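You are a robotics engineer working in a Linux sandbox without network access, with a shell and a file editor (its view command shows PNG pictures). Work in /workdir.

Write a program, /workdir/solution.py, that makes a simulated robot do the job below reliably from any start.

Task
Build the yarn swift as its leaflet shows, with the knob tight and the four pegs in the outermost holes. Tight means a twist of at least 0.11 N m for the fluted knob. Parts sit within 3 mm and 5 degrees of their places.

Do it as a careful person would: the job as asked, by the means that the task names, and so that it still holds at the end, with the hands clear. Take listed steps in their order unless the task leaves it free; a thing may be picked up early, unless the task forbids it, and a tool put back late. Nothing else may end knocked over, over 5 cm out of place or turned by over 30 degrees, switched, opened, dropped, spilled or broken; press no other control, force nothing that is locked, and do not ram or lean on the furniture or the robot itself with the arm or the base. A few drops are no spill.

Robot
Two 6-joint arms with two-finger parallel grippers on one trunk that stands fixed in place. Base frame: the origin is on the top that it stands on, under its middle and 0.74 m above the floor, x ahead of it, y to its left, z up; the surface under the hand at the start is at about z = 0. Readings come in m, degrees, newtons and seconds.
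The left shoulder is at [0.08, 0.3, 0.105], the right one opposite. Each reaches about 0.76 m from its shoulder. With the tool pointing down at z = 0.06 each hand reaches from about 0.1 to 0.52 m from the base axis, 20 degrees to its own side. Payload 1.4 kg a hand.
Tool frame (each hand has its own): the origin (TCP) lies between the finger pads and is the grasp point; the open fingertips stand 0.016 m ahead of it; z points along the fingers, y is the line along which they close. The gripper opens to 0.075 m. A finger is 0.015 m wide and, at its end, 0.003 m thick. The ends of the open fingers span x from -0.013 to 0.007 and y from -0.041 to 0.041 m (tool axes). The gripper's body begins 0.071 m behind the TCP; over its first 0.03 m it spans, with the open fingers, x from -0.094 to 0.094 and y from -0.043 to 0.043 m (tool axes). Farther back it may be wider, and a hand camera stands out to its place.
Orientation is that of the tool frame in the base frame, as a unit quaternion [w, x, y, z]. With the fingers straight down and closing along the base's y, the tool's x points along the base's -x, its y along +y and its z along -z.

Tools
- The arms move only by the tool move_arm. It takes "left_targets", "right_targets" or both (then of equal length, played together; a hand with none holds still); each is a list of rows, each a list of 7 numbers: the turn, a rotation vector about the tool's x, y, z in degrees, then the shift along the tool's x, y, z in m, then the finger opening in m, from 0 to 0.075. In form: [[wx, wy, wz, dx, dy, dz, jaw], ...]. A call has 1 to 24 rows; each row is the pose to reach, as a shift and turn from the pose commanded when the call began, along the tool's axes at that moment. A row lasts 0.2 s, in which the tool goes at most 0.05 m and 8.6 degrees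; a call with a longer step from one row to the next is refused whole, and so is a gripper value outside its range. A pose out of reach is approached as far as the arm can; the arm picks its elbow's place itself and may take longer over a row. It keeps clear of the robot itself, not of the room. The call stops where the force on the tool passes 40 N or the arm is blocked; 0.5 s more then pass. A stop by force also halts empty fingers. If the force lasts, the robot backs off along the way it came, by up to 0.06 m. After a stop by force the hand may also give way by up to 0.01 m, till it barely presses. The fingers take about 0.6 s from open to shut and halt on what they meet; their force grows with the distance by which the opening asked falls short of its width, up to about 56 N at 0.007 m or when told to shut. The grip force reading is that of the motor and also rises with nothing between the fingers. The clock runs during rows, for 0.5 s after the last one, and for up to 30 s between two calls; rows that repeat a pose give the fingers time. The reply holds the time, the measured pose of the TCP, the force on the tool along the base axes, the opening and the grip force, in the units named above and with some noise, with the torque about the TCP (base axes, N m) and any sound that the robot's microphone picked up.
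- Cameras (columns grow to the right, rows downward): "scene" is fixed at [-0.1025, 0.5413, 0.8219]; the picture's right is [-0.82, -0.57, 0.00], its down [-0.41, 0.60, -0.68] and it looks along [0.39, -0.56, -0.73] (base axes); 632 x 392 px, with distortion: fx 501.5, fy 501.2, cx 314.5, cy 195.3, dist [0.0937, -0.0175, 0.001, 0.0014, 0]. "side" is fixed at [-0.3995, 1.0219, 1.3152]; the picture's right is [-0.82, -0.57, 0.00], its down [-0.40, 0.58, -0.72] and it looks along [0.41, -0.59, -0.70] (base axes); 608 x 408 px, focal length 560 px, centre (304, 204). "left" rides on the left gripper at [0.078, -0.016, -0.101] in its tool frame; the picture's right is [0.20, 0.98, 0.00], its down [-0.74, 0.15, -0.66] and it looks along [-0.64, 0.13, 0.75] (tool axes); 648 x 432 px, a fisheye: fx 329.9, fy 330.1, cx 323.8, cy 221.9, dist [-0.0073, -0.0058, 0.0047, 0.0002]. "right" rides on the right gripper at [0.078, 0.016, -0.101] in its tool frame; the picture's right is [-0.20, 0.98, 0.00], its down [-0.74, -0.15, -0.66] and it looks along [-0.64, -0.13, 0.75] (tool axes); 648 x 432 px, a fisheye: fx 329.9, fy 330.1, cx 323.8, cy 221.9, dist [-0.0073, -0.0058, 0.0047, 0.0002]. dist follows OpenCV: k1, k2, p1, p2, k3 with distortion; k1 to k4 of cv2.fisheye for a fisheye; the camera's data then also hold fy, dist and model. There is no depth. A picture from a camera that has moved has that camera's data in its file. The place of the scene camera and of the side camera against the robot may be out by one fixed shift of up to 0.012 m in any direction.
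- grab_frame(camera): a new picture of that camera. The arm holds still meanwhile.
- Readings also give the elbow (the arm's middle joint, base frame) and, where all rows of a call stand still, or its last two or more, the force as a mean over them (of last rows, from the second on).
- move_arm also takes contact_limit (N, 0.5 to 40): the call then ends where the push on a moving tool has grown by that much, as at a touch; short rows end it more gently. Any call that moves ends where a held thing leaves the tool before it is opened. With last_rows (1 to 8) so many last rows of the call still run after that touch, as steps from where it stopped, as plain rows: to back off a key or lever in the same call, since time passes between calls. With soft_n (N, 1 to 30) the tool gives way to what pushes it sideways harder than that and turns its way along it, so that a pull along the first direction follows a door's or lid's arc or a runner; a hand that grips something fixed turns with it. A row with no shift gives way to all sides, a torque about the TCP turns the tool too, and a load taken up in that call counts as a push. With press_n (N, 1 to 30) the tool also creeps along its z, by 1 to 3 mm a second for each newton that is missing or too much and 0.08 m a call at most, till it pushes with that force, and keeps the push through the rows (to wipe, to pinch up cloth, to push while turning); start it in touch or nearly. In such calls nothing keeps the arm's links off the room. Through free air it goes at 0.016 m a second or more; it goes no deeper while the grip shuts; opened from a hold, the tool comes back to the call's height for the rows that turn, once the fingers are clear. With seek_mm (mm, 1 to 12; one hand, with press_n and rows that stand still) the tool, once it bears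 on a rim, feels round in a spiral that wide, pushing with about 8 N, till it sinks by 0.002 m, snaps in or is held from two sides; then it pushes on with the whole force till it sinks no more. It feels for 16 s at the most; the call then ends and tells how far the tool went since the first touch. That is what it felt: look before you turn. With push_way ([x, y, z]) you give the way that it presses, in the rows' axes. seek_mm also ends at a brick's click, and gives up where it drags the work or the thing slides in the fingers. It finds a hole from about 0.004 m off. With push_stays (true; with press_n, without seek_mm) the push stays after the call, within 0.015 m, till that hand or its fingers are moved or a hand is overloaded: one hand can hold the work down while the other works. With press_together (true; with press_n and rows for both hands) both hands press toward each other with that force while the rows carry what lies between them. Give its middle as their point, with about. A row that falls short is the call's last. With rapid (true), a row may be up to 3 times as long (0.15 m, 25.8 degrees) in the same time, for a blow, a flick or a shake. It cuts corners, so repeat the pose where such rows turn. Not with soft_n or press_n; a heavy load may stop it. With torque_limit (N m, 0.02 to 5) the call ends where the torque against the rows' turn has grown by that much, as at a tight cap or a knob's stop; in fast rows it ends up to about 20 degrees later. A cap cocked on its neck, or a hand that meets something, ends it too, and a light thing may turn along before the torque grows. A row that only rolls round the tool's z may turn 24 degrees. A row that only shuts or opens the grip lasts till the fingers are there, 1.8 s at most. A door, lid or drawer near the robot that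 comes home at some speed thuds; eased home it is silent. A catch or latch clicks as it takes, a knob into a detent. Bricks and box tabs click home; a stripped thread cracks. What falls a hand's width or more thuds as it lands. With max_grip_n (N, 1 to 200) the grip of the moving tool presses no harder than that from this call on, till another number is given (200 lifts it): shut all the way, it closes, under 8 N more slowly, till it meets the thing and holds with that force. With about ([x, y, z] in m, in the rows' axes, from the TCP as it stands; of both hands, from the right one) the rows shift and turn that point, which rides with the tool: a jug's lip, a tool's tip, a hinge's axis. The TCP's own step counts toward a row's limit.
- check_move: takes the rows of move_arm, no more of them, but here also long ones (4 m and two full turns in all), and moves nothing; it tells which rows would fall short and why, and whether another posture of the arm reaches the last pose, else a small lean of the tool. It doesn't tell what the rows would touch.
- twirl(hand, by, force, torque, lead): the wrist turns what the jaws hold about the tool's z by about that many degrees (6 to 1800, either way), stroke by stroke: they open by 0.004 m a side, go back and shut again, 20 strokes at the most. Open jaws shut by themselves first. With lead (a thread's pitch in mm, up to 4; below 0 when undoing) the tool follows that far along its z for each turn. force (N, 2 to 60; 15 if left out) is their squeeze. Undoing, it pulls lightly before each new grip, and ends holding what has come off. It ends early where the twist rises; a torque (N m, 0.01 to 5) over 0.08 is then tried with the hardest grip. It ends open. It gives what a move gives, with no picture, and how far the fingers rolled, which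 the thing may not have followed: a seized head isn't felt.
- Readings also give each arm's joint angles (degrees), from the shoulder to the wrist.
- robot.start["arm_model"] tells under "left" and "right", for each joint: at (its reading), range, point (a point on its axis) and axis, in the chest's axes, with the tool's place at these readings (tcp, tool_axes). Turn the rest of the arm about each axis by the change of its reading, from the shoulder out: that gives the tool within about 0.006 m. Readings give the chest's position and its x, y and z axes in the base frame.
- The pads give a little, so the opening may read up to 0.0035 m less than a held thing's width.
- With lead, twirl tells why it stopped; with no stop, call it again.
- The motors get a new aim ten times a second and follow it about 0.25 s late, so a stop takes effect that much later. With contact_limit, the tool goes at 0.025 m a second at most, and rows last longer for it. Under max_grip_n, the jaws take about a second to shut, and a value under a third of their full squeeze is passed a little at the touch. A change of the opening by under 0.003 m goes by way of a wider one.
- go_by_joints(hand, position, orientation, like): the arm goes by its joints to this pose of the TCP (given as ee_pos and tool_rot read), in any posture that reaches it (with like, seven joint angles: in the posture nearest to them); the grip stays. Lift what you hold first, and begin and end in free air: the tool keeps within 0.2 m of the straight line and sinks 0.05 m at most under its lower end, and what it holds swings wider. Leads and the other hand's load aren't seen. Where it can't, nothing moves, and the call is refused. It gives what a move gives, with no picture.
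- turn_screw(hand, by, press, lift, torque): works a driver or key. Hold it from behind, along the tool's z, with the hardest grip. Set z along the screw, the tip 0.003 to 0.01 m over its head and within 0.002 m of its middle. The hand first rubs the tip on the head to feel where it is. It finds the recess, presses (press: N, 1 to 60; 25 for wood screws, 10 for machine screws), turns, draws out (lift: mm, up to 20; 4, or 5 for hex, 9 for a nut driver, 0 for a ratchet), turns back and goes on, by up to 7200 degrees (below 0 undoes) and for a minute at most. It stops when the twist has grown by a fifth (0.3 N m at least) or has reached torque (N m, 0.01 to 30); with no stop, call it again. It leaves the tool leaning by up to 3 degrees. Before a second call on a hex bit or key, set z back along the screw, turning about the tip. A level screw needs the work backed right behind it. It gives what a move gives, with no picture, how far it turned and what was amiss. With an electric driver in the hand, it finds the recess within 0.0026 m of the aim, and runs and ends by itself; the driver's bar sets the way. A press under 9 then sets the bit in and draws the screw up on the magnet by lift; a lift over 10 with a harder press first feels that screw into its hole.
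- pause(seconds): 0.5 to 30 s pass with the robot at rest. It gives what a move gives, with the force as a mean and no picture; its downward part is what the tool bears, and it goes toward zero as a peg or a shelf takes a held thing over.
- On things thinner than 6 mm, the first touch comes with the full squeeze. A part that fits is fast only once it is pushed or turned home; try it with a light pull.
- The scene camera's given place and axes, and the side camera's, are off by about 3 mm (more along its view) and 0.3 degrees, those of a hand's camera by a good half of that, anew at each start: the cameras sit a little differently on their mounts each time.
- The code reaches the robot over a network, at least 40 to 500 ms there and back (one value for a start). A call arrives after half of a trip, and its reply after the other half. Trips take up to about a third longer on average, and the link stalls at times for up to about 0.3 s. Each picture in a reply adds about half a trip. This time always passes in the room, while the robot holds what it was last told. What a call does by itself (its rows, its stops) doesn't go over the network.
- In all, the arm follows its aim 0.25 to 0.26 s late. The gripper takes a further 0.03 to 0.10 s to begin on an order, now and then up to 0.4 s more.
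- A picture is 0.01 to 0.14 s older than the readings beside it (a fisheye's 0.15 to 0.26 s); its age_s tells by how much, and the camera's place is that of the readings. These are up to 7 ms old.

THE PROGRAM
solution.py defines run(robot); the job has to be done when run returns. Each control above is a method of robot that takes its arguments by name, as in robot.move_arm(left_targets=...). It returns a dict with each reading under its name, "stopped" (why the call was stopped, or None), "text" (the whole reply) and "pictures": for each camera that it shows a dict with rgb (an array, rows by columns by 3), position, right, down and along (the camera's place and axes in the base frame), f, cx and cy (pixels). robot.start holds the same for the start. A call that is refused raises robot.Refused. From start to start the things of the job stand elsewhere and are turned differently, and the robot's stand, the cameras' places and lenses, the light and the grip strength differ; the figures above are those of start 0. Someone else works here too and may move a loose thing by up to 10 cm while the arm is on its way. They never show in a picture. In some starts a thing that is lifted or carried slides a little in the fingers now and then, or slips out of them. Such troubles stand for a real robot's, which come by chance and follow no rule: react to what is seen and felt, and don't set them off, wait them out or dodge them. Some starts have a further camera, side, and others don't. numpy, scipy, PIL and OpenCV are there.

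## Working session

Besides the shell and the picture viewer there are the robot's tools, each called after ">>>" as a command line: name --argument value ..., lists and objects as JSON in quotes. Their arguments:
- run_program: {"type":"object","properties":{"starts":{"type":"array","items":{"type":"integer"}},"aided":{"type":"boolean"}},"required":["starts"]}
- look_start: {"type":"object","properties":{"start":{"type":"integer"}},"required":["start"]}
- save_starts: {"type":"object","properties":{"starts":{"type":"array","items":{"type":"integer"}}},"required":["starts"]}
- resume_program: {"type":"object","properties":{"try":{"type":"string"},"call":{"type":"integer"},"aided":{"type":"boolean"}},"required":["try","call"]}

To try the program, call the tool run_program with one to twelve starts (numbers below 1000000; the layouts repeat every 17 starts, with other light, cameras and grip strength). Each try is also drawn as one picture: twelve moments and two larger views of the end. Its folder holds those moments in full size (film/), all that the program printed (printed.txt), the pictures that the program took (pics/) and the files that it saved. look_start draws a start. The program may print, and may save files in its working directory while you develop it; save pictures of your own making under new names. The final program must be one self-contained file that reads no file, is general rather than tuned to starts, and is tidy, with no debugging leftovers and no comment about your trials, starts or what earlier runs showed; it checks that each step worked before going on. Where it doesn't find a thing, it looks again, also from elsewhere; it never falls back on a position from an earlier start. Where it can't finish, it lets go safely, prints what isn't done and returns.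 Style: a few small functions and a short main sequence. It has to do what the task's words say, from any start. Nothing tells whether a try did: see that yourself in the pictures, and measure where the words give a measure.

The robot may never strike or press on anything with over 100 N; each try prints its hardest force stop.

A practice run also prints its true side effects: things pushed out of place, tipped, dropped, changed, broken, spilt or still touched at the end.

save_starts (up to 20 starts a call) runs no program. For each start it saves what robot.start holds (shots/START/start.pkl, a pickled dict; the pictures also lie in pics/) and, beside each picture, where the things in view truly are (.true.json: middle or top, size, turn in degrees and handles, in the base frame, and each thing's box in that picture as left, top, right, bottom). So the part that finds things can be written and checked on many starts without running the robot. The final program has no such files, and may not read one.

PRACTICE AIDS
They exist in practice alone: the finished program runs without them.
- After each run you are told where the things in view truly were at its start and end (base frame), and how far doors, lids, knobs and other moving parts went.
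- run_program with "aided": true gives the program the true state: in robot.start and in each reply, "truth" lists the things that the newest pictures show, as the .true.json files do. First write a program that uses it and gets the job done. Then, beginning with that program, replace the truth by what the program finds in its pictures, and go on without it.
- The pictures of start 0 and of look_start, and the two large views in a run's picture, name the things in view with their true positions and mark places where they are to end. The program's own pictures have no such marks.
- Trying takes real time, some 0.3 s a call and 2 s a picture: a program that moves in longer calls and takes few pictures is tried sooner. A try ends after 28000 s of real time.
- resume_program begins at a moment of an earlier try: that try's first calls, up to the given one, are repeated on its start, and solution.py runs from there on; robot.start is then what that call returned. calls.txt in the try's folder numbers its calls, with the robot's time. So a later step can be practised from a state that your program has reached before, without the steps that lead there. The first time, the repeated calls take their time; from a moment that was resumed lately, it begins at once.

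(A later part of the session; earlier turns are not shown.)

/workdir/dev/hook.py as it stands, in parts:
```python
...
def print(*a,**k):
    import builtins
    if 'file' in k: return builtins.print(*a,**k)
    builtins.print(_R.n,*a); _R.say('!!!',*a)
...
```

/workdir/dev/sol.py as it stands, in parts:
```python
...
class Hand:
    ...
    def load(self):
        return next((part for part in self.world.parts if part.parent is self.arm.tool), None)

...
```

```bash
cd /workdir/dev; cat src/70_job.py; cat hook.py; cat tr.sh; cat replay.py; cat t_show.py
```

```text
# ---------------------------------------------------------------- taking and putting

def expect_play(world, part, tilt):
    """Allows for what a thing on the table and the cross on the foot may have moved since the last look."""
    base = world.base_of(part)
    base.loosen(spread(2, 2, 0, 0, 0, 1))
    if world.lower.rides_on(base) and base is world.foot:
        world.lower.loosen(spread(0.2, 0.2, 0.1, tilt, tilt, 2))


def watch(world, hands, hand, part, tilt=0.5):
    """Looks at a part that should lie still. If it has gone elsewhere, finds it anew and gives up the step."""
    base = world.base_of(part)
    expect_play(world, part, tilt)
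    hand.look()
    views, moved_away = [hand.view], not hand.saw(base)
    if moved_away and not world.find(base, views):
        search(world, hands, base, views, origin(base.pose))
    if base is world.foot and world.lower.rides_on(base) and not (hand.saw(world.lower) and hand.saw(world.upper)):
        spins = turn(Z, sorted(range(-180, 180, 6), key=abs))
        world.second_guess(world.lower, views[-1], spins, spread(0.3, 0.3, 0.1, 2, 2, 3))
        moved_away = True
    if moved_away:
        raise Trouble(f"the {base.kind} is not as it was")
    check_grip(hand)


def check_grip(hand):
    if (part := hand.load) and not (HANDLING[part.kind].fits(hand.width) and hand.saw(part)):
        raise Trouble(f"the {part.kind} does not lie well in the hand")


def pick(world, hands, hand, part, grip):
    handling, tool = HANDLING[part.kind], hand.arm.tool
    hand.travel(shift(z=handling.lift) @ part.pose @ grip, handling.opening)
    for height, tolerance in ((0.025, 0.003), (0, 0.001)):
        watch(world, hands, hand, part)
        hand.settle(shift(z=height) @ part.pose @ grip, tolerance)
    hand.set_jaw(0.0)
    if not handling.fits(hand.width):
        raise Trouble(f"the grip on the {part.kind} is {1000 * hand.width:.0f} mm wide")
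    raised = shift(z=handling.lift) @ part.pose @ grip
    part.attach(tool)
    part.jostle(spread(0.7, 2, 0.5, 1, 1, 2))
    square = 0.5 * (part.kind != "peg")
    world.belief.observe(tool, part, grip, spread(0, 0.3, 0, square, 0, square))
    hand.settle(raised, 0.004)
    hand.look()
    check_grip(hand)


def tool_above(part, seat, spin, height):
    """The pose of the tool that holds a part this high above a seat."""
    return shift(z=height) @ seat.pose @ spin @ inv(part.offset)


def offset_from(seat, part):
    return origin(inv(seat.pose) @ part.pose)


def align(world, hands, hand, part, seat, spin):
    """Looks and corrects, till a look shows the part just above the entry of its seat."""
    tolerance = 0.0007 if part.kind == "peg" else 0.0015
    for k in range(7):
        watch(world, hands, hand, seat.parent)
        miss = offset_from(seat, part)
        if k and norm(miss[:2]) < tolerance * (1 + k // 4) and miss[Z] < seat.entry + 0.006:
            return
        above = 0.004 if norm(miss[:2]) < 0.01 else 0.012
        hand.settle(tool_above(part, seat, spin, seat.entry + above), 0.7 * tolerance, origin(part.offset))
    raise Trouble(f"the {part.kind} does not come in line with its place")


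def lower(world, hands, hand, part, seat, spin):
    """Goes down in stages and checks that the part follows. A look shows whether the seat gives way."""
    first, last = max(seat.entry - 0.009, -0.002), -0.009 if part is world.upper else -0.002
    for aim in np.linspace(first, last, int((first - last) / 0.016) + 1 + (first > last)):
        hand.glide(tool_above(part, seat, spin, aim), 0.25)
        if aim == first and seat.parent is not world.table:
            watch(world, hands, hand, seat.parent, tilt=2 if part.kind == "peg" else 0.5)
        if offset_from(seat, part)[Z] > max(aim, 0) + min(0.005, 0.7 * seat.entry):
            raise Trouble(f"the {part.kind} does not go down")


def put(world, hands, hand, part, seat, spin):
    hand.travel(tool_above(part, seat, spin, seat.hover))
    if seat.parent is world.table:
        hand.look()
    else:
        align(world, hands, hand, part, seat, spin)
    lower(world, hands, hand, part, seat, spin)
    hand.glide(tool_above(part, seat, spin, 0))
    hand.set_jaw(HANDLING[part.kind].opening)
    part.attach(seat.parent)
    hand.bias = np.zeros(6)
    hand.rise(seat.hover)
    check_seat(world, hand, part, seat, spin)


def check_seat(world, hand, part, seat, spin):
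    """Sees that a part which was let go sits in its place."""
    on_table = seat.parent is world.table
    if not on_table:
        expect_play(world, seat.parent, 1.5 if part.kind == "peg" else 0.5)
    part.reset(seat.parent, seat.offset @ spin, world.LYING if on_table else spread(0.5, 0.5, 3, 1.5, 1.5, 3))
    hand.look()
    miss = to_twist(inv(seat.offset @ spin) @ part.offset)
    if not hand.saw(part, 0.3) or abs(miss[Z]) > 0.003 or norm(miss[3:5]) > 6:
        raise Trouble(f"the {part.kind} does not sit in its place")
    if not on_table:
        world.belief.observe(part, seat.parent, seat.offset @ spin, spread(0.3, 0.3, 0.3, 1, 1))


def recover(world, hands, hand, part, top):
    """After a failed step the hand rises to this height; if it has lost the part, it looks for it."""
    held = hand.load is part and HANDLING[part.kind].fits(hand.width)
    dropped, place = hand.load is part and not held, origin(part.pose)
    if dropped:
        part.reset(None, np.eye(4), spread())
    if not held:
        hand.set_jaw(HANDLING[part.kind].opening)
    if top > origin(hand.pose)[Z]:
        hand.rise(top - origin(hand.pose)[Z])
    if world.lower.rides_on(world.foot):
        expect_play(world, world.lower, 2 if part.kind == "peg" else 0.5)
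    if dropped:
        search(world, hands, part, [], place)


def bring(world, hands, part, goals):
    """Takes a part to one of these seats, by way of a stopover if need be; with no seats, puts it down."""
    failures = in_this_grip = 0
    for _ in range(20):
        arm, grip, seat, spin = plan_move(world, part, goals if in_this_grip < 4 else [], 0.001 * failures)
        hand = ready(hands, arm)
        taking = hand.load is not part
        start = seat_of(part) if taking else seat
        top = origin(start.pose @ grip)[Z] + start.hover + 0.01
        try:
            if taking:
                pick(world, hands, hand, part, grip)
            else:
                put(world, hands, hand, part, seat, spin)
                if seat in goals or not goals:
                    return
        except Trouble as trouble:
            print(f"{trouble}; trying again")
            failures, in_this_grip = failures + 1, in_this_grip + 1
            recover(world, hands, hand, part, top)
        in_this_grip *= hand.load is part
    raise Trouble(f"the {part.kind} could not be put in its place")


# ---------------------------------------------------------------- the steps of the leaflet

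def lay_lower_arm(world, hands):
    site = choose_site(world)
    if norm(origin(site) - origin(world.foot.pose)) > 0.01:
        bring(world, hands, world.foot, [table_seat(world, site)])
    bring(world, hands, world.lower, [bolt_seat(world, world.lower, heading_of(site))])


def stack(world, hands, part):
    bring(world, hands, part, [bolt_seat(world, part)])


PITCH, KNOB_SEATED, KNOB_OPENING = 0.00125, 0.0775, 0.058
WRIST_GIVE, FIRM_TWIST = 5.7, 0.3  # degrees for each N m, and N m


def plan_stroke(world):
    """The arm, the grip and the headings of the longest roomy stroke that turns the knob clockwise."""
    headings, best = np.arange(360, -360, -5), (0,)
    for arm in world.arms:
        space = Space(world, arm, [world.foot], floor=0.07)
        for tilt in (5, 10, 0, 15, 20, 25):
            grip = shift(z=0.1) @ turn(Y, -tilt) @ DOWN
            tools = shift(*origin(world.foot.pose)) @ turn(Z, headings) @ grip
            margins = np.minimum(space.margin(tools, 0.06), space.margin(shift(z=0.03) @ tools, 0.06))
            for degrees in (180, 120, 60):
                windows = np.lib.stride_tricks.sliding_window_view(margins, degrees // 5 + 1).min(1)
                score = min(windows.max(), 0.012) * (1 + degrees / 180)
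                if score > best[0]:
                    best = score, arm, grip, headings[np.argmax(windows):][:degrees // 5 + 1]
    if best[0] < FEASIBLE:
        raise Trouble("no hand can turn the knob")
    return best[1:]


def turn_knob(world, hands, hand, grip, headings):
    """One stroke and back. Gives the twist at its end, as told by the lag of the soft wrist."""
    def tools(headings):
        return shift(*origin(world.knob.pose)[:2]) @ turn(Z, headings) @ grip

    def heading():
        return headings[0] + 20 - (headings[0] + 20 - heading_of(hand.pose @ inv(grip))) % 360

    watch(world, hands, hand, world.knob)
    hand.settle(tools(headings[0]), 0.0015)
    hand.set_jaw(0.0)
    if not HANDLING["knob"].fits(hand.width):
        raise Trouble("the knob is not in the hand")
    begin = heading()
    if hand.follow(tools(headings), 0.8, torque_limit=0.2):
        hand.follow(tools([heading() - 5]), 0.3)
    twist, turned = (hand.command - hand.bias - hand.arm.joints)[5] / WRIST_GIVE, heading() - begin
    world.knob.offset = world.knob.offset @ turn(Z, turned) @ shift(z=PITCH * turned / 360)
    world.knob.loosen(spread(0.1, 0.1, 0.5, 0, 0, 10))
    hand.set_jaw(KNOB_OPENING)
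    if twist < FIRM_TWIST:
        hand.follow(tools(np.r_[heading(), headings[headings > heading()][::-1]]))
    return twist


def tighten_knob(world, hands):
    """Turns the knob down stroke by stroke, till it sits on the washer and takes a firm twist."""
    for _ in range(5):
        arm, grip, headings = plan_stroke(world)
        hand = ready(hands, arm)
        try:
            hand.travel(shift(*origin(world.knob.pose)[:2], 0.03) @ turn(Z, headings[0]) @ grip, KNOB_OPENING)
            for _ in range(3000 // (headings[0] - headings[-1])):
                if turn_knob(world, hands, hand, grip, headings) >= FIRM_TWIST:
                    hand.rise(0.03)
                    watch(world, hands, hand, world.knob)
                    if origin(world.knob.offset)[Z] > KNOB_SEATED + 0.003:
                        raise Trouble("the knob sticks before it is down")
                    return
        except Trouble as trouble:
            print(f"{trouble}; trying again")
            recover(world, hands, hand, world.knob, 0.13)
    raise Trouble("the knob does not get tight")


def set_pegs(world, hands):
    """Fills the outermost holes, sharing out the pegs so that the moves are roomy."""
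    holes, pegs = hole_seats(world, BAR_HOLES[:2]), list(world.pegs)
    while pegs:
        taking = np.hstack([rate_both(world, peg, [seat_of(peg)], False) for peg in pegs])
        putting = rate_both(world, pegs[0], holes, True)
        direct = np.minimum(taking[:, :, None], putting[:, None]).max((0, 3))
        rows, columns = linear_sum_assignment(unease(np.maximum(direct, 0)))
        k = np.argmax(direct[rows, columns])
        bring(world, hands, pegs.pop(rows[k]), [holes.pop(columns[k])])


def let_go(world, hands):
    """Puts down what a hand still holds and takes both hands away."""
    for hand in sorted(hands, key=lambda hand: hand.load is None):
        try:
            if hand.load:
                bring(world, hands, hand.load, [])
            hand.park()
        except (Trouble, hand.robot.Refused) as trouble:
            print(f"The {hand.arm.name} hand is not clear, because {trouble}.")


def run(robot):
    world = World(robot.start)
    hands = [Hand(robot, world, arm) for arm in world.arms]
    steps = {"finding the parts": lambda: survey(world, hands),
             "the spacer": lambda: stack(world, hands, world.spacer),
             "the lower arm": lambda: lay_lower_arm(world, hands),
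             "the upper arm": lambda: stack(world, hands, world.upper),
             "the washer": lambda: stack(world, hands, world.washer),
             "the knob": lambda: stack(world, hands, world.knob),
             "tightening the knob": lambda: tighten_knob(world, hands),
             "the pegs": lambda: set_pegs(world, hands)}
    try:
        for name in list(steps):
            steps[name]()
            del steps[name]
        print("The yarn swift is built.")
    except (Trouble, robot.Refused) as trouble:
        print(f"Stopped, because {trouble}. Not done: {', '.join(steps)}.")
    let_go(world, hands)


# ================================================================ development hook
import pickle as _pickle, time as _time, traceback as _tb, inspect as _inspect
_KIND={'swift foot':'foot','thick spacer':'spacer','nylon washer':'washer','lower swift arm':'lower arm','upper swift arm':'upper arm','swift peg':'peg','fluted knob':'knob','peg block':'block'}
_MID={'foot':0.045,'spacer':0.011,'washer':0.004,'lower arm':0.01,'upper arm':0.01,'peg':0.0627,'knob':0.013,'block':0.012}
class _Rec:
    def __init__(s,robot):
        s.robot,s.start,s.Refused,s.log,s.n,s.last,s.truth=robot,robot.start,robot.Refused,[],0,robot.start,None
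        s.f=open('trace.txt','w')
    def _do(s,name,kw):
        r=getattr(s.robot,name)(**kw); s.n+=1
        s.log.append((name,kw,{k:({c:{a:b for a,b in p.items() if a!='rgb'} for c,p in v.items()} if k=='pictures' else v) for k,v in r.items()}))
        if name=='move_arm': s.last=r
        else: s.truth=r.get('truth')
        return r
    def move_arm(s,**kw): return s._do('move_arm',kw)
    def grab_frame(s,**kw): return s._do('grab_frame',kw)
    def say(s,*a): print('%3d %5.0f'%(s.n,s.last['time_s']),*a,file=s.f,flush=True)
_v=lambda x,k=1000,f='%.1f':'['+' '.join(f%(k*a) for a in np.ravel(x))+']'
def _where(): return '>'.join([f.function for f in _inspect.stack(0)[2:9] if f.function in('survey','search','pick','align','lower','put','check_seat','recover','tighten_knob','turn_knob','park','travel','settle','set_jaw','rise')][::-1])
_send,_look,_run,_pick,_put,_find,_recover=Hand.send,Hand.look,run,pick,put,World.find,recover
def _send2(h,joints,**o):
    r=_send(h,joints,**o); R=h.robot; n=h.arm.name; L=R.last
    extra=[l for l in L['text'].split('\n') if any(w in l for w in ('leant','sound','heard','reach','thud','click','crack'))]
    R.say(n[0],_where(),len(joints),'tcp',_v(origin(h.pose)),'lag',_v(joints[-1]-h.arm.joints,1),'miss',_v(origin(link_poses(h.arm.joints)[-1])-origin(link_poses(joints[-1]-h.bias)[-1])),'w %.1f'%(1000*h.width),*(['tq',_v(L[n+'_wrist_torque'],1,'%.2f')] if 'knob' in _where() else []),r or '',*extra)
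    return r
def _errors(h,parts):
    out=[]
    for p in parts:
        c=apply(p.pose,[[0,0,_MID[p.kind]]])[0]; T=[t for t in h.robot.truth or [] if _KIND.get(t['name'])==p.kind]
        if T:
            t=min(T,key=lambda t:norm(c-t['centre'])); out.append('%s err %s tilt %.1f/%s'%(p.kind,_v(c-t['centre']),np.degrees(np.arccos(min(1,p.pose[2,2]))),t.get('tilt'))+(' yaw %.1f'%(wrap(2*(heading_of(p.pose)-t['yaw']))/2) if 'arm' in p.kind else ''))
    return out
def _look2(h):
    W=h.world; W.debug=None; _look(h); T=h.traces
    sh=' '.join('%s%s%d/%d'%(p.kind[:3],'*' if p is h.load else '',100*share(of_part(T,p)),support(of_part(T,p))[1]) for p in W.parts if of_part(T,p))
    P=[p for p in dict.fromkeys(_FOCUS) if p.rides_on(W.table) and p is not W.table]
    ex=[]
    if h.load:
        ex=['guess %d %.2f'%W.debug,'inhand',_v(origin(h.load.offset))]
        if _SEAT: ex+=['off',_v(offset_from(_SEAT[0],h.load))]
    h.robot.say('  LOOK',_where(),sh,*ex,*_errors(h,P))
_FOCUS=[];_SEAT=[]
def _pick2(world,hands,hand,part,grip):
    _FOCUS[:]=[part]; _SEAT[:]=[]
    hand.robot.say('=== PICK',part.kind,hand.arm.name,_v(origin(part.pose)),'posture',_v(posture_of(hand.arm,part.pose@grip),1,'%.2f')); return _pick(world,hands,hand,part,grip)
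def _put2(world,hands,hand,part,seat,spin):
    _FOCUS[:]=[part,seat.parent]; _SEAT[:]=[seat]
    hand.robot.say('=== PUT',part.kind,hand.arm.name,_v(origin(seat.pose)),'posture',_v(posture_of(hand.arm,seat.pose@spin@inv(part.offset)),1,'%.2f')); return _put(world,hands,hand,part,seat,spin)
_turn_knob=turn_knob
def turn_knob(world,*a):
    _FOCUS[:]=[world.knob,world.foot,world.lower]; r=_turn_knob(world,*a); _R.say('  TWIST %.2f knob z %.1f'%(r,1000*origin(world.knob.offset)[2])); return r
def _find2(W,part,views):
    r=_find(W,part,views); _R.say('  FIND',part.kind,r,len(views),_v(W.debug,1,'%.2f'),_v(origin(part.pose))); return r
Hand.send,Hand.look,pick,put,World.find=_send2,_look2,_pick2,_put2,_find2
def print(*a,**k):
    import builtins
    if 'file' in k: return builtins.print(*a,**k)
    builtins.print(_R.n,*a); _R.say('!!!',*a)
def run(robot):
    global _R
    _R=_Rec(robot); t0=_time.time()
    try: _run(_R)
    except Exception: print(_tb.format_exc()[-900:])
    st={k:({c:dict(p) for c,p in v.items()} if k=='pictures' else v) for k,v in robot.start.items()}
    _pickle.dump((st,_R.log),open('log.pkl','wb'))
    print('calls',_R.n,'sim %.0f'%_R.last['time_s'],'real %.0f'%(_time.time()-t0))
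#!/bin/bash
# tr.sh run_start from to [width]
awk -v a=$2 -v b=$3 '$1>=a && $1<=b' /workdir/runs/$1*/trace.txt | sed -E 's/ (blo|spa|was|kno)[0-9]+\/[0-9]+//g; s/ w [0-9.]+ *$//; s/lower arm/low/g; s/upper arm/upp/g; s/^ *([0-9]+) +[0-9]+ +/\1 /; s/put>//' | cut -c1-${4:-230}
"""Replays a logged run with the code that made it; keeps a snapshot of the world before each look."""
import sys,glob,pickle,os,importlib.util,copy
sys.path.insert(0,'/workdir/dev')
import numpy as np, cv2
from PIL import Image
from vis import save,grid,crop
np.set_printoptions(precision=4,suppress=True,linewidth=200)
def module(path,name='sol'):
    src=open(path).read().split('# ================================================================ development hook')[0]
    import types; m=types.ModuleType(name); sys.modules[name]=m; exec(compile(src,path,'exec'),m.__dict__); return m
class Done(BaseException): pass
class Robot:
    class Refused(Exception): pass
    def __init__(s,run,stop=10**9):
        s.run=run; s.start,s.log=pickle.load(open(run+'/log.pkl','rb')); s.n=0; s.stop=stop
        s.pics=sorted(f for f in glob.glob(run+'/pics/*.png') if not os.path.basename(f).startswith('000')); s.k=0
    def _do(s,name):
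        if s.n>=min(len(s.log),s.stop): raise Done
        m,kw,r=s.log[s.n]; s.n+=1
        if m!=name: print('desync at',s.n); raise Done
        if name=='grab_frame':
            r=copy.deepcopy(r)
            for c in r['pictures']: r['pictures'][c]['rgb']=np.array(Image.open(s.pics[s.k]).convert('RGB')); s.k+=1
            s.reply=r
        return r
    def move_arm(s,**kw): return s._do('move_arm')
    def grab_frame(s,**kw): return s._do('grab_frame')
def snapshots(run,version,stop=10**9):
    """call number -> pickled (world, arm name, picture, jaw, table tone, truth), just before the picture is digested"""
    m=module(version); R=Robot(run,stop); S={}; snap=m.Hand.snap
    def snap2(h):
        tone=h.table_tone; v=snap(h); room,h.world.room=h.world.room,None
        S[R.n]=pickle.dumps((h.world,h.arm.name,R.pics[R.k-1],{k:x for k,x in R.reply['pictures'][h.arm.name].items() if k!='rgb'},h.width,tone,R.reply.get('truth'))); h.world.room=room; return v
    m.Hand.snap=snap2
    try: m.run(R)
    except Done: pass
    pickle.dump(S,open(run+'/snaps.pkl','wb')); return S
def state(run,n,m):
    W,name,f,pic,jaw,tone,truth=pickle.loads(pickle.load(open(run+'/snaps.pkl','rb'))[n])
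    for p in W.parts: p.become(p.kind)
    pic['rgb']=np.array(Image.open(f).convert('RGB')); arm=[a for a in W.arms if a.name==name][0]
    return W,m.View(arm,pic,jaw,tone),pic['rgb'],truth
def draw(view,rgb,traces,k=2):
    im=cv2.resize(rgb,None,fx=k,fy=k,interpolation=cv2.INTER_CUBIC)
    edge=cv2.morphologyEx(np.uint8(cv2.resize(view.clear,None,fx=k,fy=k)<0.5),cv2.MORPH_GRADIENT,np.ones((2,2)))>0; im[edge]=(0,255,255)
    for t in traces:
        for u,a,f in zip(t.pixels,t.agrees(),t.found):
            cv2.circle(im,tuple(int(v) for v in np.round(((u+0.5)*k-0.5)*8)),10 if k>1 else 5,(0,255,0) if a else (255,255,0) if f else (255,0,0),-1,cv2.LINE_AA,3)
    return im
if __name__=='__main__':
    print(len(snapshots(sys.argv[1],sys.argv[2],int(sys.argv[3]) if len(sys.argv)>3 else 10**9)))
from replay import *
m=module('sol.py'); run=glob.glob('/workdir/runs/'+sys.argv[1]+'*')[0]; ims=[]; k=float(sys.argv[3]) if len(sys.argv)>3 else 1
for n in eval(sys.argv[2]):
    W,v,rgb,truth=state(run,n,m); T=m.digest(W.belief,v,W.known(),W.known()); im=draw(v,rgb,T,k)
    if len(sys.argv)>4: x0,y0,x1,y1=[int(k*a) for a in eval(sys.argv[4])]; im=im[y0:y1,x0:x1].copy()
    cv2.putText(im,str(n),(5,20),0,0.7,(255,0,255),2); ims.append(im)
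save('/tmp/s.png',grid(ims,2))
```

```bash
cd /workdir/dev; ls ../runs | tail -15; ls ../runs/020_start34*; grep -n '!!!\|===\|FIND' ../runs/020_start34*/trace.txt | cut -c1-170 | head -70
```

```text
018_start30
018_start31
018_start32
018_start33
019_start48
020_start34
020_start35
020_start36
020_start37
020_start38
020_start39
020_start40
020_start43
020_start48
020_start49
calls.txt
film
film.png
log.pkl
pics
printed.txt
solution.py
trace.txt
17: 28    41   FIND foot True 12 [0.89] [278.2 -148.6 -0.0]
18: 28    41   FIND lower arm True 12 [0.18 0.94] [442.8 272.6 -0.0]
19: 28    41   FIND upper arm True 12 [0.17 0.96] [387.8 -400.0 -0.0]
20: 28    41   FIND block True 12 [0.16 0.95] [191.3 63.4 0.2]
21: 28    41   FIND spacer True 12 [0.80 0.49 0.39 0.47 0.25 0.23 0.21 0.35] [134.6 -174.6 -0.0]
22: 28    41   FIND washer True 12 [0.76 0.38 0.36 0.35 0.48 0.35 0.45 0.14] [150.1 -65.0 0.0]
23: 28    41   FIND knob True 12 [0.96] [435.8 -214.2 -0.0]
25: 29    66 === PICK spacer right [134.5 -174.8 -0.0] posture [59.24 0.15 0.02 -44.42 9.99 0.01]
34: 37    76 === PUT spacer right [280.2 -149.3 26.3] posture [34.36 0.27 0.05 -19.48 10.88 0.10]
50: 52   100 === PICK lower arm left [443.4 270.8 -0.1] posture [-4.05 0.42 0.02 3.62 30.13 0.04]
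61: 62   114 === PUT lower arm left [278.3 -149.3 48.4] posture [-65.86 0.53 0.07 -29.31 30.14 -0.12]
88: 88   193 !!! the lower arm does not go down; trying again
90: 89   195 === PUT lower arm left [281.0 -150.3 48.5] posture [-65.68 0.53 0.07 -29.48 30.07 0.40]
99: 97   226 !!! the lower arm does not go down; trying again
101: 98   227 === PUT lower arm left [280.9 -150.4 48.5] posture [-65.68 0.53 0.07 -28.84 30.06 0.55]
115:111   271 !!! the lower arm does not go down; trying again
117:112   273 === PUT lower arm left [281.6 -150.3 48.5] posture [-65.57 0.53 0.07 -28.47 30.11 0.59]
137:131   330 === PICK upper arm right [387.1 -399.6 -0.2] posture [-14.59 0.37 0.02 25.85 10.06 -0.14]
140:133   333   FIND upper arm False 1 [0.43 0.38 0.26] [387.1 -399.6 -0.2]
143:135   337   FIND upper arm True 2 [0.84 0.53 0.47 0.26 0.35 0.54 0.53 0.84] [356.6 -551.9 -0.0]
144:135   337 !!! the upper arm is not as it was; trying again
146:136   343 === PICK upper arm right [356.6 -551.9 -0.0] posture [-39.04 0.42 0.02 16.05 9.99 -0.03]
157:146   356 === PUT upper arm right [279.9 -149.6 48.0] posture [30.48 0.29 0.07 -33.66 10.01 0.44]
161:149   364   FIND foot False 1 [] [279.9 -149.9 0.5]
164:151   369   FIND foot False 2 [] [279.9 -149.9 0.5]
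167:153   381   FIND foot False 3 [0.11] [280.0 -150.0 0.5]
170:155   393   FIND foot False 4 [0.12] [280.0 -150.0 0.5]
173:157   403   FIND foot False 5 [0.12 0.40] [280.0 -150.0 0.5]
175:158   414 !!! the right arm was stopped: stopped in row 11 (right hand): the force on the tool passed its limit at 42 N (the readings are from after the stop); the co
176:158   414 === PUT upper arm right [279.9 -149.7 48.0] posture [30.50 0.29 0.07 -33.17 -4.33 0.49]
178:159   416 !!! the right arm was stopped: stopped in row 5 (right hand): the force on the tool passed its limit at 43 N (the readings are from after the stop); the com
179:159   416 === PUT upper arm right [279.9 -149.7 48.0] posture [30.50 0.29 0.07 -33.17 -4.33 0.49]
181:160   418 !!! the right arm was stopped: stopped in row 5 (right hand): the force on the tool passed its limit at 57 N (the readings are from after the stop); the com
182:160   418 === PUT upper arm right [279.9 -149.7 48.0] posture [30.50 0.29 0.07 -33.17 -4.33 0.49]
184:161   419 !!! the right arm was stopped: stopped in row 5 (right hand): the force on the tool passed its limit at 60 N (the readings are from after the stop); the com
185:161   419 === PUT upper arm right [200.0 -400.0 0.0] posture [-41.46 0.20 0.02 -33.00 -4.38 0.24]
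187:162   423 !!! the right arm was stopped: stopped in row 7 (right hand): the force on the tool passed its limit at 56 N (the readings are from after the stop); the com
188:162   423 === PUT upper arm right [360.0 80.0 0.0] posture [48.03 0.47 0.02 -107.50 -4.38 0.24]
190:163   429 !!! the right arm was stopped: stopped in row 12 (right hand): the force on the tool passed its limit at 42 N (the readings are from after the stop); the co
191:163   429 === PUT upper arm right [200.0 -400.0 0.0] posture [-41.46 0.20 0.02 -33.00 -4.38 0.24]
193:164   433 !!! the right arm was stopped: stopped in row 11 (right hand): the force on the tool passed its limit at 42 N (the readings are from after the stop); the co
194:164   433 === PUT upper arm right [360.0 80.0 0.0] posture [48.03 0.47 0.02 -107.50 -4.38 0.24]
205:174   459 === PICK upper arm right [388.1 72.4 0.0] posture [43.37 0.48 0.02 71.00 10.03 0.11]
224:192   489 === PUT upper arm right [278.7 -149.3 48.0] posture [41.70 0.23 0.07 -44.83 10.39 0.74]
228:195   505   FIND foot True 1 [0.69] [233.6 -39.6 0.1]
229:195   505 !!! the foot is not as it was; trying again
231:196   509 === PUT upper arm right [232.2 -40.5 47.4] posture [63.95 0.28 0.06 -60.02 12.08 1.17]
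282:246   572 !!! the upper arm does not come in line with its place; trying again
284:247   574 === PUT upper arm right [230.5 -38.1 47.0] posture [64.46 0.29 0.06 -60.55 12.36 2.20]
335:297   636 !!! the upper arm does not come in line with its place; trying again
337:298   637 === PUT upper arm right [231.1 -40.5 46.5] posture [64.22 0.28 0.06 -60.52 12.34 1.89]
388:348   699 !!! the upper arm does not come in line with its place; trying again
390:349   700 === PUT upper arm right [360.0 -360.0 0.0] posture [-2.44 0.30 0.02 -87.77 10.71 1.35]
393:351   707 !!! the right arm was stopped: stopped in row 10 (right hand): the force on the tool passed its limit at 47 N (the readings are from after the stop); the co
394:351   707 === PUT upper arm right [400.0 -320.0 0.0] posture [3.77 0.32 0.02 -63.98 10.71 1.35]
396:352   709 !!! the right arm was stopped: stopped in row 7 (right hand): the arm was blocked (hand on something outside); the commanded pose is now the measured one; t
397:352   709 === PUT upper arm right [360.0 -400.0 0.0] posture [-23.82 0.28 0.02 38.61 10.71 1.35]
399:353   712 !!! the right arm was stopped: stopped in row 9 (right hand): the arm was blocked (hand on something outside); the commanded pose is now the measured one; t
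400:353   712 === PUT upper arm right [360.0 -360.0 0.0] posture [-2.44 0.30 0.02 -87.77 10.71 1.35]
402:354   716 !!! the right arm was stopped: stopped in row 15 (right hand): the arm was blocked (hand on something outside); the commanded pose is now the measured one; 
403:354   716 === PUT upper arm right [360.0 -360.0 0.0] posture [-13.37 0.26 0.02 13.17 10.71 1.35]
405:355   719 !!! the right arm was stopped: stopped in row 7 (right hand): the force on the tool passed its limit at 41 N (the readings are from after the stop); the com
406:355   719 !!! Stopped, because the upper arm could not be put in its place. Not done: the upper arm, the washer, the knob, tightening the knob, the pegs.
407:355   719 === PUT upper arm right [360.0 -400.0 0.0] posture [-16.44 0.27 0.02 -13.76 10.71 1.35]
409:356   721 !!! the right arm was stopped: stopped in row 7 (right hand): the force on the tool passed its limit at 45 N (the readings are from after the stop); the com
410:356   721 === PUT upper arm right [360.0 -360.0 0.0] posture [-13.37 0.26 0.02 13.17 10.71 1.35]
412:357   723 !!! the right arm was stopped: stopped in row 6 (right hand): the force on the tool passed its limit at 40 N (the readings are from after the stop); the com
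413:357   723 === PUT upper arm right [400.0 40.0 0.0] posture [41.92 0.44 0.02 32.88 10.71 1.35]
424:367   747 !!! The right hand is not clear, because the right arm was stopped: stopped in row 11 (right hand): the arm was blocked (hand on something outside); the com
425:367   747 !!! calls 367 sim 747 real 1756
```

```bash
cd /workdir/dev; ./tr.sh 020_start34 128 160 260; export OMP_NUM_THREADS=1 OPENBLAS_NUM_THREADS=1; time python replay.py ../runs/020_start34 versions/v02.py 160
```

```text
128 l rise 7 tcp [280.8 -187.3 136.5] lag [-0.1 -0.4 1.3 -0.5 0.1 -0.1] miss [1.4 -0.8 3.0]
129 LOOK check_seat foo100/40 low92/71 upp0/66 low err [1.3 1.1 -1.5] tilt 0.2/0 yaw -0.3 foot err [1.5 1.0 0.5] tilt 0.1/0
130 l park>travel 15 tcp [421.1 268.0 165.0] lag [-0.4 -0.4 0.0 0.3 0.3 -0.7] miss [2.0 2.0 -1.7]
131 l park>travel 14 tcp [147.0 446.7 200.5] lag [0.8 -0.0 0.2 0.0 -0.2 0.3] miss [2.1 -0.6 1.3]
131 === PICK upp right [387.1 -399.6 -0.2] posture [-14.59 0.37 0.02 25.85 10.06 -0.14]
132 r pick>travel 13 tcp [403.1 -433.9 114.1] lag [4.3 5.3 3.2 -4.5 5.1 2.6] miss [-16.2 -41.8 48.2]
133 LOOK pick upp1/58 upp err [32.1 154.4 -0.2] tilt 0.1/0 yaw 34.2
133 FIND upp False 1 [0.43 0.38 0.26] [387.1 -399.6 -0.2]
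134 r pick>search>travel 8 tcp [295.2 -372.5 169.5] lag [0.1 -0.8 0.5 0.4 0.1 0.1] miss [3.7 -2.1 -0.5]
135 LOOK pick>search foo100/33 low8/67 upp5/80 upp err [32.1 154.4 -0.2] tilt 0.1/0 yaw 34.3
135 FIND upp True 2 [0.84 0.53 0.47 0.26 0.35 0.54 0.53 0.84] [356.6 -551.9 -0.0]
135 !!! the upp is not as it was; trying again
136 r recover>set_jaw 3 tcp [296.3 -373.3 169.7] lag [0.1 -0.8 0.5 0.4 0.1 0.0] miss [3.7 -2.0 -0.6]
136 === PICK upp right [356.6 -551.9 -0.0] posture [-39.04 0.42 0.02 16.05 9.99 -0.03]
137 r pick>travel 9 tcp [387.6 -567.0 71.2] lag [-0.1 -0.2 0.9 -0.2 0.1 0.0] miss [2.2 -1.9 2.8]
138 LOOK pick upp100/99 upp err [-1.1 -3.1 -0.0] tilt 0.1/0 yaw -0.3
139 r pick>settle 5 tcp [384.6 -571.5 44.0] lag [0.0 -0.4 0.7 -0.3 0.1 -0.2] miss [1.4 -1.6 0.7]
140 LOOK pick upp100/104 upp err [-1.5 -3.7 -0.0] tilt 0.1/0 yaw -0.4
141 r pick>settle 4 tcp [383.2 -571.7 20.4] lag [0.1 0.2 0.2 -0.0 0.0 -0.1] miss [0.4 -1.2 2.1]
142 r pick>settle 3 tcp [383.0 -570.9 18.9] lag [0.1 0.3 0.1 0.1 0.1 -0.0] miss [0.2 -0.6 0.9]
143 r pick>set_jaw 3 tcp [382.6 -570.7 17.8] lag [0.1 0.3 -0.1 0.3 -0.0 -0.1] miss [-0.2 -0.4 -0.2]
144 r pick>settle 6 tcp [380.9 -569.3 60.6] lag [0.1 -0.3 -0.9 0.7 0.0 0.0] miss [-1.9 1.1 -8.1]
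145 r pick>settle 3 tcp [383.3 -570.4 65.9] lag [0.1 -0.5 -0.5 0.5 -0.0 -0.0] miss [0.5 -0.0 -2.2]
146 LOOK pick upp*89/86 guess 0 0.99 inhand [35.0 0.1 12.1] upp err [-1.4 -2.3 1.4] tilt 0.2/0 yaw -0.3
146 === PUT upp right [279.9 -149.6 48.0] posture [30.48 0.29 0.07 -33.66 10.01 0.44]
147 r travel 13 tcp [398.4 -384.6 144.2] lag [3.0 -0.1 1.8 3.5 12.1 3.0] miss [13.4 -55.7 17.3]
148 r travel 12 tcp [349.0 -220.8 153.2] lag [3.6 2.4 1.3 -0.5 20.8 2.7] miss [36.3 -70.4 30.6]
149 LOOK align foo0/40 low0/54 upp*82/86 guess 0 0.93 inhand [35.3 0.1 11.6] off [44.8 -69.9 81.5] upp err [-0.4 7.7 -2.4] tilt 20.8/22 yaw 0.3 low err [46.8 -106.6 -3.0] tilt 0.3/7 yaw -19.2
149 FIND foot False 1 [] [279.9 -149.9 0.5]
150 r align>search>travel 18 tcp [231.2 -174.2 186.8] lag [0.8 0.7 1.3 9.3 0.7 -11.0] miss [30.3 29.3 20.0] w 35.5  the right upp leant on something, up to 6 N
151 LOOK align>search foo0/40 low2/106 upp*89/72 peg24/59 peg0/59 peg0/57 guess 45 0.84 inhand [31.0 2.9 19.8] off [-68.7 -31.3 109.6] upp err [-5.1 1.2 -0.5] tilt 24.8/25 yaw 0.7 low err [46.9 -107.6 -1.0] tilt 0.3/2 yaw -17.2
151 FIND foot False 2 [] [279.9 -149.9 0.5]
152 r align>search>travel 15 tcp [143.8 -111.3 179.0] lag [0.2 -0.1 0.2 8.5 -4.8 -9.7] miss [-3.1 42.1 11.3] w 34.2  the right upp leant on something, up to 8 N
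153 LOOK align>search foo0/40 low11/58 upp*91/72 peg6/59 peg56/45 guess 45 0.88 inhand [32.3 2.2 21.2] off [-159.9 17.6 104.2] upp err [-8.1 -2.6 3.2] tilt 25.2/25 yaw 0.4 low err [46.9 -107.7 0.0] tilt 0.3/0 yaw -16.2
153 FIND foot False 3 [0.11] [280.0 -150.0 0.5]
154 r align>search>travel 19 tcp [227.7 -242.3 183.9] lag [-0.7 1.0 1.4 1.2 -7.8 -6.9] miss [-0.1 31.1 14.4] w 33.8  the right upp leant on something, up to 7 N
155 LOOK align>search foo0/40 low3/104 upp*78/79 peg0/37 peg0/57 guess 45 0.75 inhand [33.1 1.0 20.8] off [-74.6 -93.7 108.9] upp err [-3.1 -3.1 0.1] tilt 15.1/16 yaw 0.5 low err [46.9 -107.7 0.0] tilt 0.3/0 yaw -16.2
155 FIND foot False 4 [0.12] [280.0 -150.0 0.5]
156 r align>search>travel 11 tcp [246.6 -258.0 200.8] lag [-3.1 1.1 -1.4 -12.5 -11.1 -3.1] miss [-62.9 43.1 -3.5] w 33.7  the right upp leant on something, up to 11 N
157 LOOK align>search foo0/40 low3/99 upp*82/71 peg0/21 peg0/52 guess 45 0.80 inhand [30.6 -0.1 26.4] off [-55.3 -106.2 124.5] upp err [0.8 -7.0 -1.4] tilt 15.3/18 yaw -0.2 low err [46.9 -107.7 0.0] tilt 0.3/0 yaw -16.2
157 FIND foot False 5 [0.12 0.40] [280.0 -150.0 0.5]
158 r align>search>travel 19 tcp [249.2 -265.9 210.5] lag [-34.2 -0.3 1.1 -14.9 -14.7 -4.7] miss [-9.5 185.4 5.0] w 33.7 stopped in row 11 (right hand): the force on the tool passed its limit at 42 N (the readings are from after the stop); the commanded pose i
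158 !!! the right arm was stopped: stopped in row 11 (right hand): the force on the tool passed its limit at 42 N (the readings are from after the stop); the commanded pose is now the measured one; trying again
158 === PUT upp right [279.9 -149.7 48.0] posture [30.50 0.29 0.07 -33.17 -4.33 0.49]
159 r travel 10 tcp [248.5 -237.3 204.4] lag [16.1 25.2 -8.3 -8.7 -4.4 12.2] miss [-63.0 -90.7 76.1] w 33.5 stopped in row 5 (right hand): the force on the tool passed its limit at 43 N (the readings are from after the stop); the commanded pose is now the meas
159 !!! the right arm was stopped: stopped in row 5 (right hand): the force on the tool passed its limit at 43 N (the readings are from after the stop); the commanded pose is now the measured one; trying again
159 === PUT upp right [279.9 -149.7 48.0] posture [30.50 0.29 0.07 -33.17 -4.33 0.49]
160 r travel 9 tcp [248.4 -194.4 204.6] lag [6.3 21.5 -5.6 -8.5 -4.4 0.3] miss [-63.3 -45.0 76.3] w 33.5 stopped in row 5 (right hand): the force on the tool passed its limit at 57 N (the readings are from after the stop); the commanded pose is now the measure
160 !!! the right arm was stopped: stopped in row 5 (right hand): the force on the tool passed its limit at 57 N (the readings are from after the stop); the commanded pose is now the measured one; trying again
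160 === PUT upp right [279.9 -149.7 48.0] posture [30.50 0.29 0.07 -33.17 -4.33 0.49]
the lower arm does not go down; trying again
the lower arm does not go down; trying again
the lower arm does not go down; trying again
the upper arm is not as it was; trying again
the right arm was stopped: stopped in row 11 (right hand): the force on the tool passed its limit at 42 N (the readings are from after the stop); the commanded pose is now the measured one; trying again
the right arm was stopped: stopped in row 5 (right hand): the force on the tool passed its limit at 43 N (the readings are from after the stop); the commanded pose is now the measured one; trying again
the right arm was stopped: stopped in row 5 (right hand): the force on the tool passed its limit at 57 N (the readings are from after the stop); the commanded pose is now the measured one; trying again
50versions/v02.py:171: RuntimeWarning: invalid value encountered in divide
  seen = (self.vertices - eye) @ np.array([right, np.cross(ahead, right) / norm(ahead), ahead]).T
versions/v02.py:172: RuntimeWarning: invalid value encountered in divide
  hull = cv2.convexHull(np.float32(1000 * seen[:, :2] / seen[:, 2:]), returnPoints=False)

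real	3m3.234s
user	3m2.485s
sys	0m0.500s
```

View /workdir/runs/020_start34/film.png

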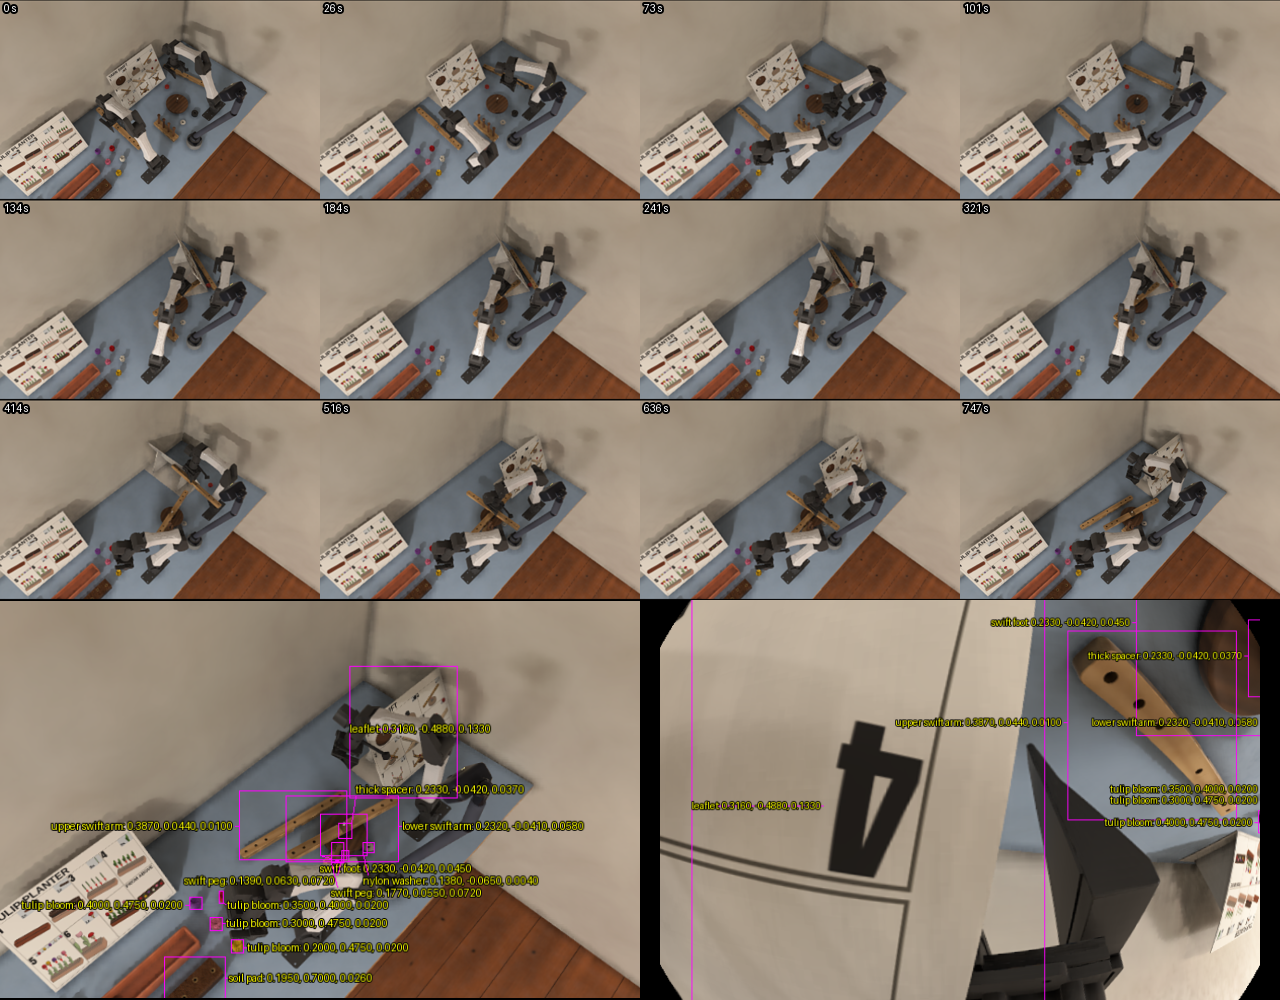

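```bash
cd /workdir/dev; ./tr.sh 020_start34 50 70 260; grep -i leaflet ../runs/020_start34/printed.txt | head; python - <<'E'
import pickle
st,log=pickle.load(open('/workdir/runs/020_start34/log.pkl','rb'))
print([t for t in st['truth'] if t['name']=='leaflet'])
for i,(m,kw,r) in enumerate(log[:75]):
    if m=='grab_frame':
        for t in r.get('truth',[]):
            if t['name']=='leaflet': print(i+1,t.get('centre'),t.get('yaw'))
E
```

```text
50 r rise 8 tcp [278.3 -149.8 123.8] lag [0.1 -0.3 0.1 0.1 -0.2 0.2] miss [0.7 0.3 -1.0]
51 LOOK check_seat foo100/40 low92/45 upp92/61 peg100/22 peg100/40 spacer err [-0.6 1.3 -1.3] tilt 0.4/0 foot err [-0.5 1.7 0.5] tilt 0.1/0
52 r park>travel 14 tcp [145.5 -446.7 198.7] lag [-0.4 0.5 -0.6 0.4 0.2 -0.3] miss [0.6 0.8 -1.3]
52 === PICK low left [443.4 270.8 -0.1] posture [-4.05 0.42 0.02 3.62 30.13 0.04]
53 l pick>travel 15 tcp [474.9 269.8 66.9] lag [0.1 0.0 -0.3 0.3 -0.1 0.1] miss [-0.4 -0.8 -1.1]
54 LOOK pick low87/95 low err [0.9 1.7 -0.1] tilt 0.1/0 yaw -0.3
55 l pick>settle 4 tcp [477.6 270.4 44.2] lag [0.1 -0.1 0.4 -0.3 -0.0 0.2] miss [0.7 -1.2 1.1]
56 LOOK pick low86/97 low err [1.1 2.7 -0.1] tilt 0.1/0 yaw -0.1
57 l pick>settle 4 tcp [477.4 274.4 20.2] lag [-0.3 0.3 0.0 -0.1 0.1 -0.2] miss [0.4 1.8 2.1]
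58 l pick>settle 3 tcp [476.8 273.5 17.4] lag [-0.3 0.1 0.1 -0.1 0.1 -0.3] miss [-0.2 0.9 -0.6]
59 l pick>set_jaw 3 tcp [477.2 273.3 17.7] lag [-0.3 0.1 0.1 -0.1 0.1 -0.2] miss [0.2 0.7 -0.3]
60 l pick>settle 6 tcp [471.5 272.4 57.1] lag [-0.1 -0.6 -0.9 -0.1 -0.0 -0.2] miss [-5.6 -0.3 -11.3]
61 l pick>settle 4 tcp [474.6 272.2 63.1] lag [-0.0 -0.8 -0.9 -0.3 0.0 -0.2] miss [-2.5 -0.5 -5.0]
62 LOOK pick low*63/98 guess 45 0.76 inhand [36.2 -0.1 -0.8] low err [1.1 2.1 1.1] tilt 0.9/1 yaw 0.1
62 === PUT low left [278.3 -149.3 48.4] posture [-65.86 0.53 0.07 -29.31 30.14 -0.12]
63 l travel 18 tcp [409.9 87.9 144.9] lag [-0.5 0.0 -0.8 -1.2 -1.6 0.4] miss [-1.1 8.5 -0.7]
64 l travel 17 tcp [278.3 -174.8 121.1] lag [-0.0 -0.2 -1.1 -0.9 -2.2 0.7] miss [2.7 6.0 -3.4]
65 LOOK align foo100/40 low*82/98 upp0/59 guess 0 0.94 inhand [37.0 -0.2 -1.0] off [8.1 -0.4 54.1] low err [-0.7 0.5 0.5] tilt 2.4/3 yaw -0.4 foot err [0.2 -0.2 0.5] tilt 0.1/0
66 l align>settle 4 tcp [275.9 -178.8 107.9] lag [-0.0 -0.8 -0.4 -1.4 -0.9 0.3] miss [-0.6 4.7 -4.8]
67 l align>settle 3 tcp [276.1 -179.5 107.6] lag [-0.0 -0.9 -0.7 -1.7 -1.3 0.6] miss [-0.4 3.9 -4.9]
68 l align>settle 3 tcp [276.9 -181.9 108.2] lag [-0.1 -0.8 -1.4 -1.4 -1.3 0.3] miss [0.3 1.6 -4.2]
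69 l align>settle 3 tcp [276.9 -182.6 114.2] lag [-0.1 -1.0 -0.2 -2.3 -1.4 0.2] miss [0.4 1.0 2.0]
70 l align>settle 3 tcp [276.8 -184.4 112.4] lag [-0.1 -1.2 0.0 -2.2 -1.2 0.1] miss [0.3 -0.8 0.2]
[{'name': 'leaflet', 'centre': [0.601, -0.067, 0.133], 'size': [0.42, 0.193, 0.265], 'yaw': -90.0, 'tilt': 0, 'foot_top_z': [0.0, 0.265]}]
10 [0.601, -0.067, 0.133] -90.0
65 [0.417, -0.427, 0.133] -31.0
71 [0.412, -0.431, 0.133] -29.0
75 [0.411, -0.431, 0.133] -29.0
```

```bash
cd /workdir/dev; ls; cat t_dry.py; cat t_det.py
```

```text
ba0.py
ba7.pkl
base.py
build.py
cal7.txt
col.py
ed.py
em0.py
exp.py
fing.py
fit0.py
geo.py
hook.py
kin0.py
lay.py
mask_left.npy
mask_right.npy
mont.py
off.py
poses7.pkl
replay.py
sol.py
src
t1.py
t2.py
t_al.py
t_det.py
t_dry.py
t_fr.py
t_lf.py
t_pl.py
t_px.py
t_sag.py
t_show.py
tr.sh
versions
vis.py
"""kinematic dry run: no pictures, perfect execution"""
import sys; sys.path.insert(0,'/workdir/dev')
from off import *
import sol
class Mock:
    class Refused(Exception): pass
    def __init__(s,W): s.W=W; s.cmd={}; s.calls=0; s.rows=0; s.start=None; s.turns=0
    def move_arm(s,left_targets=None,right_targets=None,**kw):
        n='left' if left_targets else 'right'; rows=left_targets or right_targets; assert len(rows)<=24
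        P=[np.eye(4)]+[from_twist(np.roll(r[:6],3)) for r in rows]
        for a,b in zip(P,P[1:]):
            t=to_twist(inv(a)@b); assert norm(t[:3])<=0.05 and norm(t[3:])<=8.6,t
        T=s.cmd[n]=s.cmd[n]@P[-1]; s.calls+=1; s.rows+=len(rows); q=Rotation.from_matrix(T[:3,:3]).as_quat()
        w=rows[-1][6]; arm=[a for a in s.W.arms if a.name==n][0]
        if w==0:
            held=[p for p in s.W.parts if p.parent is arm.tool]
            p=held[0] if held else min([p for p in s.W.parts if p.kind in HANDLING],key=lambda p:min(norm(origin(p.pose@HANDLING[p.kind].turns[:,None]@HANDLING[p.kind].grips)-origin(arm.tool.pose),axis=-1).ravel()))
            w=HANDLING[p.kind].width-0.0005
        return {n+'_ee_pos':origin(T),n+'_tool_rot':[q[3],*q[:3]],n+'_gripper_width':w,'stopped':None}
def dry(W,verbose=True):
    R=Mock(W); hands=[]
    for a in W.arms:
        a.park=np.array([0,0.17,0.2,0,30,0]); a.note(a.stand@link_poses(a.readings_at(tool_at(a,HOME)))[-1]); R.cmd[a.name]=a.latest; hands.append(Hand(R,W,a))
    sol.Hand.look=lambda self:None
    log=[]; op=sol.plan_path
    def pp(space,start,goal,jaw,load=None):
        t=time.time()
        c=op(space,start,goal,jaw,load)
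        if c is None: log.append('NOPATH(%.0fs)'%(time.time()-t)); return c
        r=c; c=c[0]
        if len(c)>1 and not any(f.function=='has_path' for f in __import__('inspect').stack(0)):
            tools=tool_at(space.arm,between(np.vstack([posture_of(space.arm,start),c]),30)); m=space.margin(tools,jaw,None if load is None else moved(tools,load))
            log.append('%s%d/%d%s'%('L' if load is not None else 'e',1000*r[1],len(c),'(%.0fs)'%(time.time()-t) if time.time()-t>2 else ''))
        return r
    sol.plan_path=pp; opick=sol.pick
    def pk(world,hands,hand,part,grip): log.append('| '+hand.arm.name[0].upper()+':'+part.kind[:3]); return opick(world,hands,hand,part,grip)
    sol.pick=pk; t0=time.time(); ok=True
    try:
        stack(W,hands,W.spacer); lay_lower_arm(W,hands)
        for p in (W.upper,W.washer,W.knob): stack(W,hands,p)
        arm,grip,h=plan_stroke(W); log.append('| stroke %s %d tilt %d'%(arm.name[0],h[0]-h[-1],np.degrees(np.arccos(-grip[2,2]))))
        set_pegs(W,hands); let_go(W,hands)
    except Trouble as e: log.append('FAILED '+str(e)); ok=False
    sol.plan_path=op; sol.pick=opick
    return ok,' '.join(log)+' calls %d rows %d t %.0f'%(R.calls,R.rows,time.time()-t0)
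if __name__=='__main__':
    for s in eval(sys.argv[1]):
        print(s,dry(pickle.load(open(f'/tmp/w{s}.pkl','rb')))[1],flush=True)
import sys; sys.path.insert(0,'/workdir/dev')
from off import *
def build(s,verbose=True):
    start,pics,T=survey_log(s); W=World(start); arms={a.name:a for a in W.arms}; tone={}; V=[]; t0=time.time()
    for i,(n,p) in enumerate(pics):
        if i==6: continue
        v=View(arms[n],p,0,tone.get(n)); tone[n]=v.table; V.append(v)
    out=[]
    for p in W.parts[:7]:
        ok=W.find(p,V); out.append(f"{p.kind[:5]}{'' if ok else ' FAIL'} {int(100*max(W.debug))}")
    t1=time.time()
    W.tell_arms_apart(V); out.append(str(tuple(map(int,W.debug))))
    err=[]
    for p in W.parts[:7]:
        t=[t for t in T if KIND.get(t['name'])==p.kind]
        if t: err.append(((origin(p.pose)-origin(true_pose(t[0])))[:2]*1000).round(0).astype(int).tolist())
    t2=time.time(); W.room=Room(V,W.known(),origin(W.foot.pose))
    if verbose: print(s,' '.join(out),' '.join('%d,%d'%tuple(x) for x in err),np.round([t1-t0,t2-t1,time.time()-t2],1),flush=True)
    return W,V,T
def roomim(W):
    im=np.full(GRID.shape[:2]+(3,),230,np.uint8)
    for m,c in zip(W.room.low+[W.room.tall,W.room.walls],((150,200,150),(200,160,80),(120,60,60),(60,60,60))): im[m<0]=c
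    for p in W.known():
        for so in p.solids: im[so.distance(apply(inv(p.pose),np.dstack([GRID,0*GRID[...,0]]))*[1,1,0]+so.middle)<0]=(0,0,200)
    return im[::-1,::-1].copy()
if __name__=='__main__':
    ims=[]
    for s in eval(sys.argv[1]):
        W,V,T=build(s); im=roomim(W); cv2.putText(im,str(s%17),(5,25),0,0.9,(0,0,0),2); ims.append(im)
        pickle.dump(W,open(f'/tmp/w{s%17}.pkl','wb'))
    save(sys.argv[2],grid(ims,3))
```

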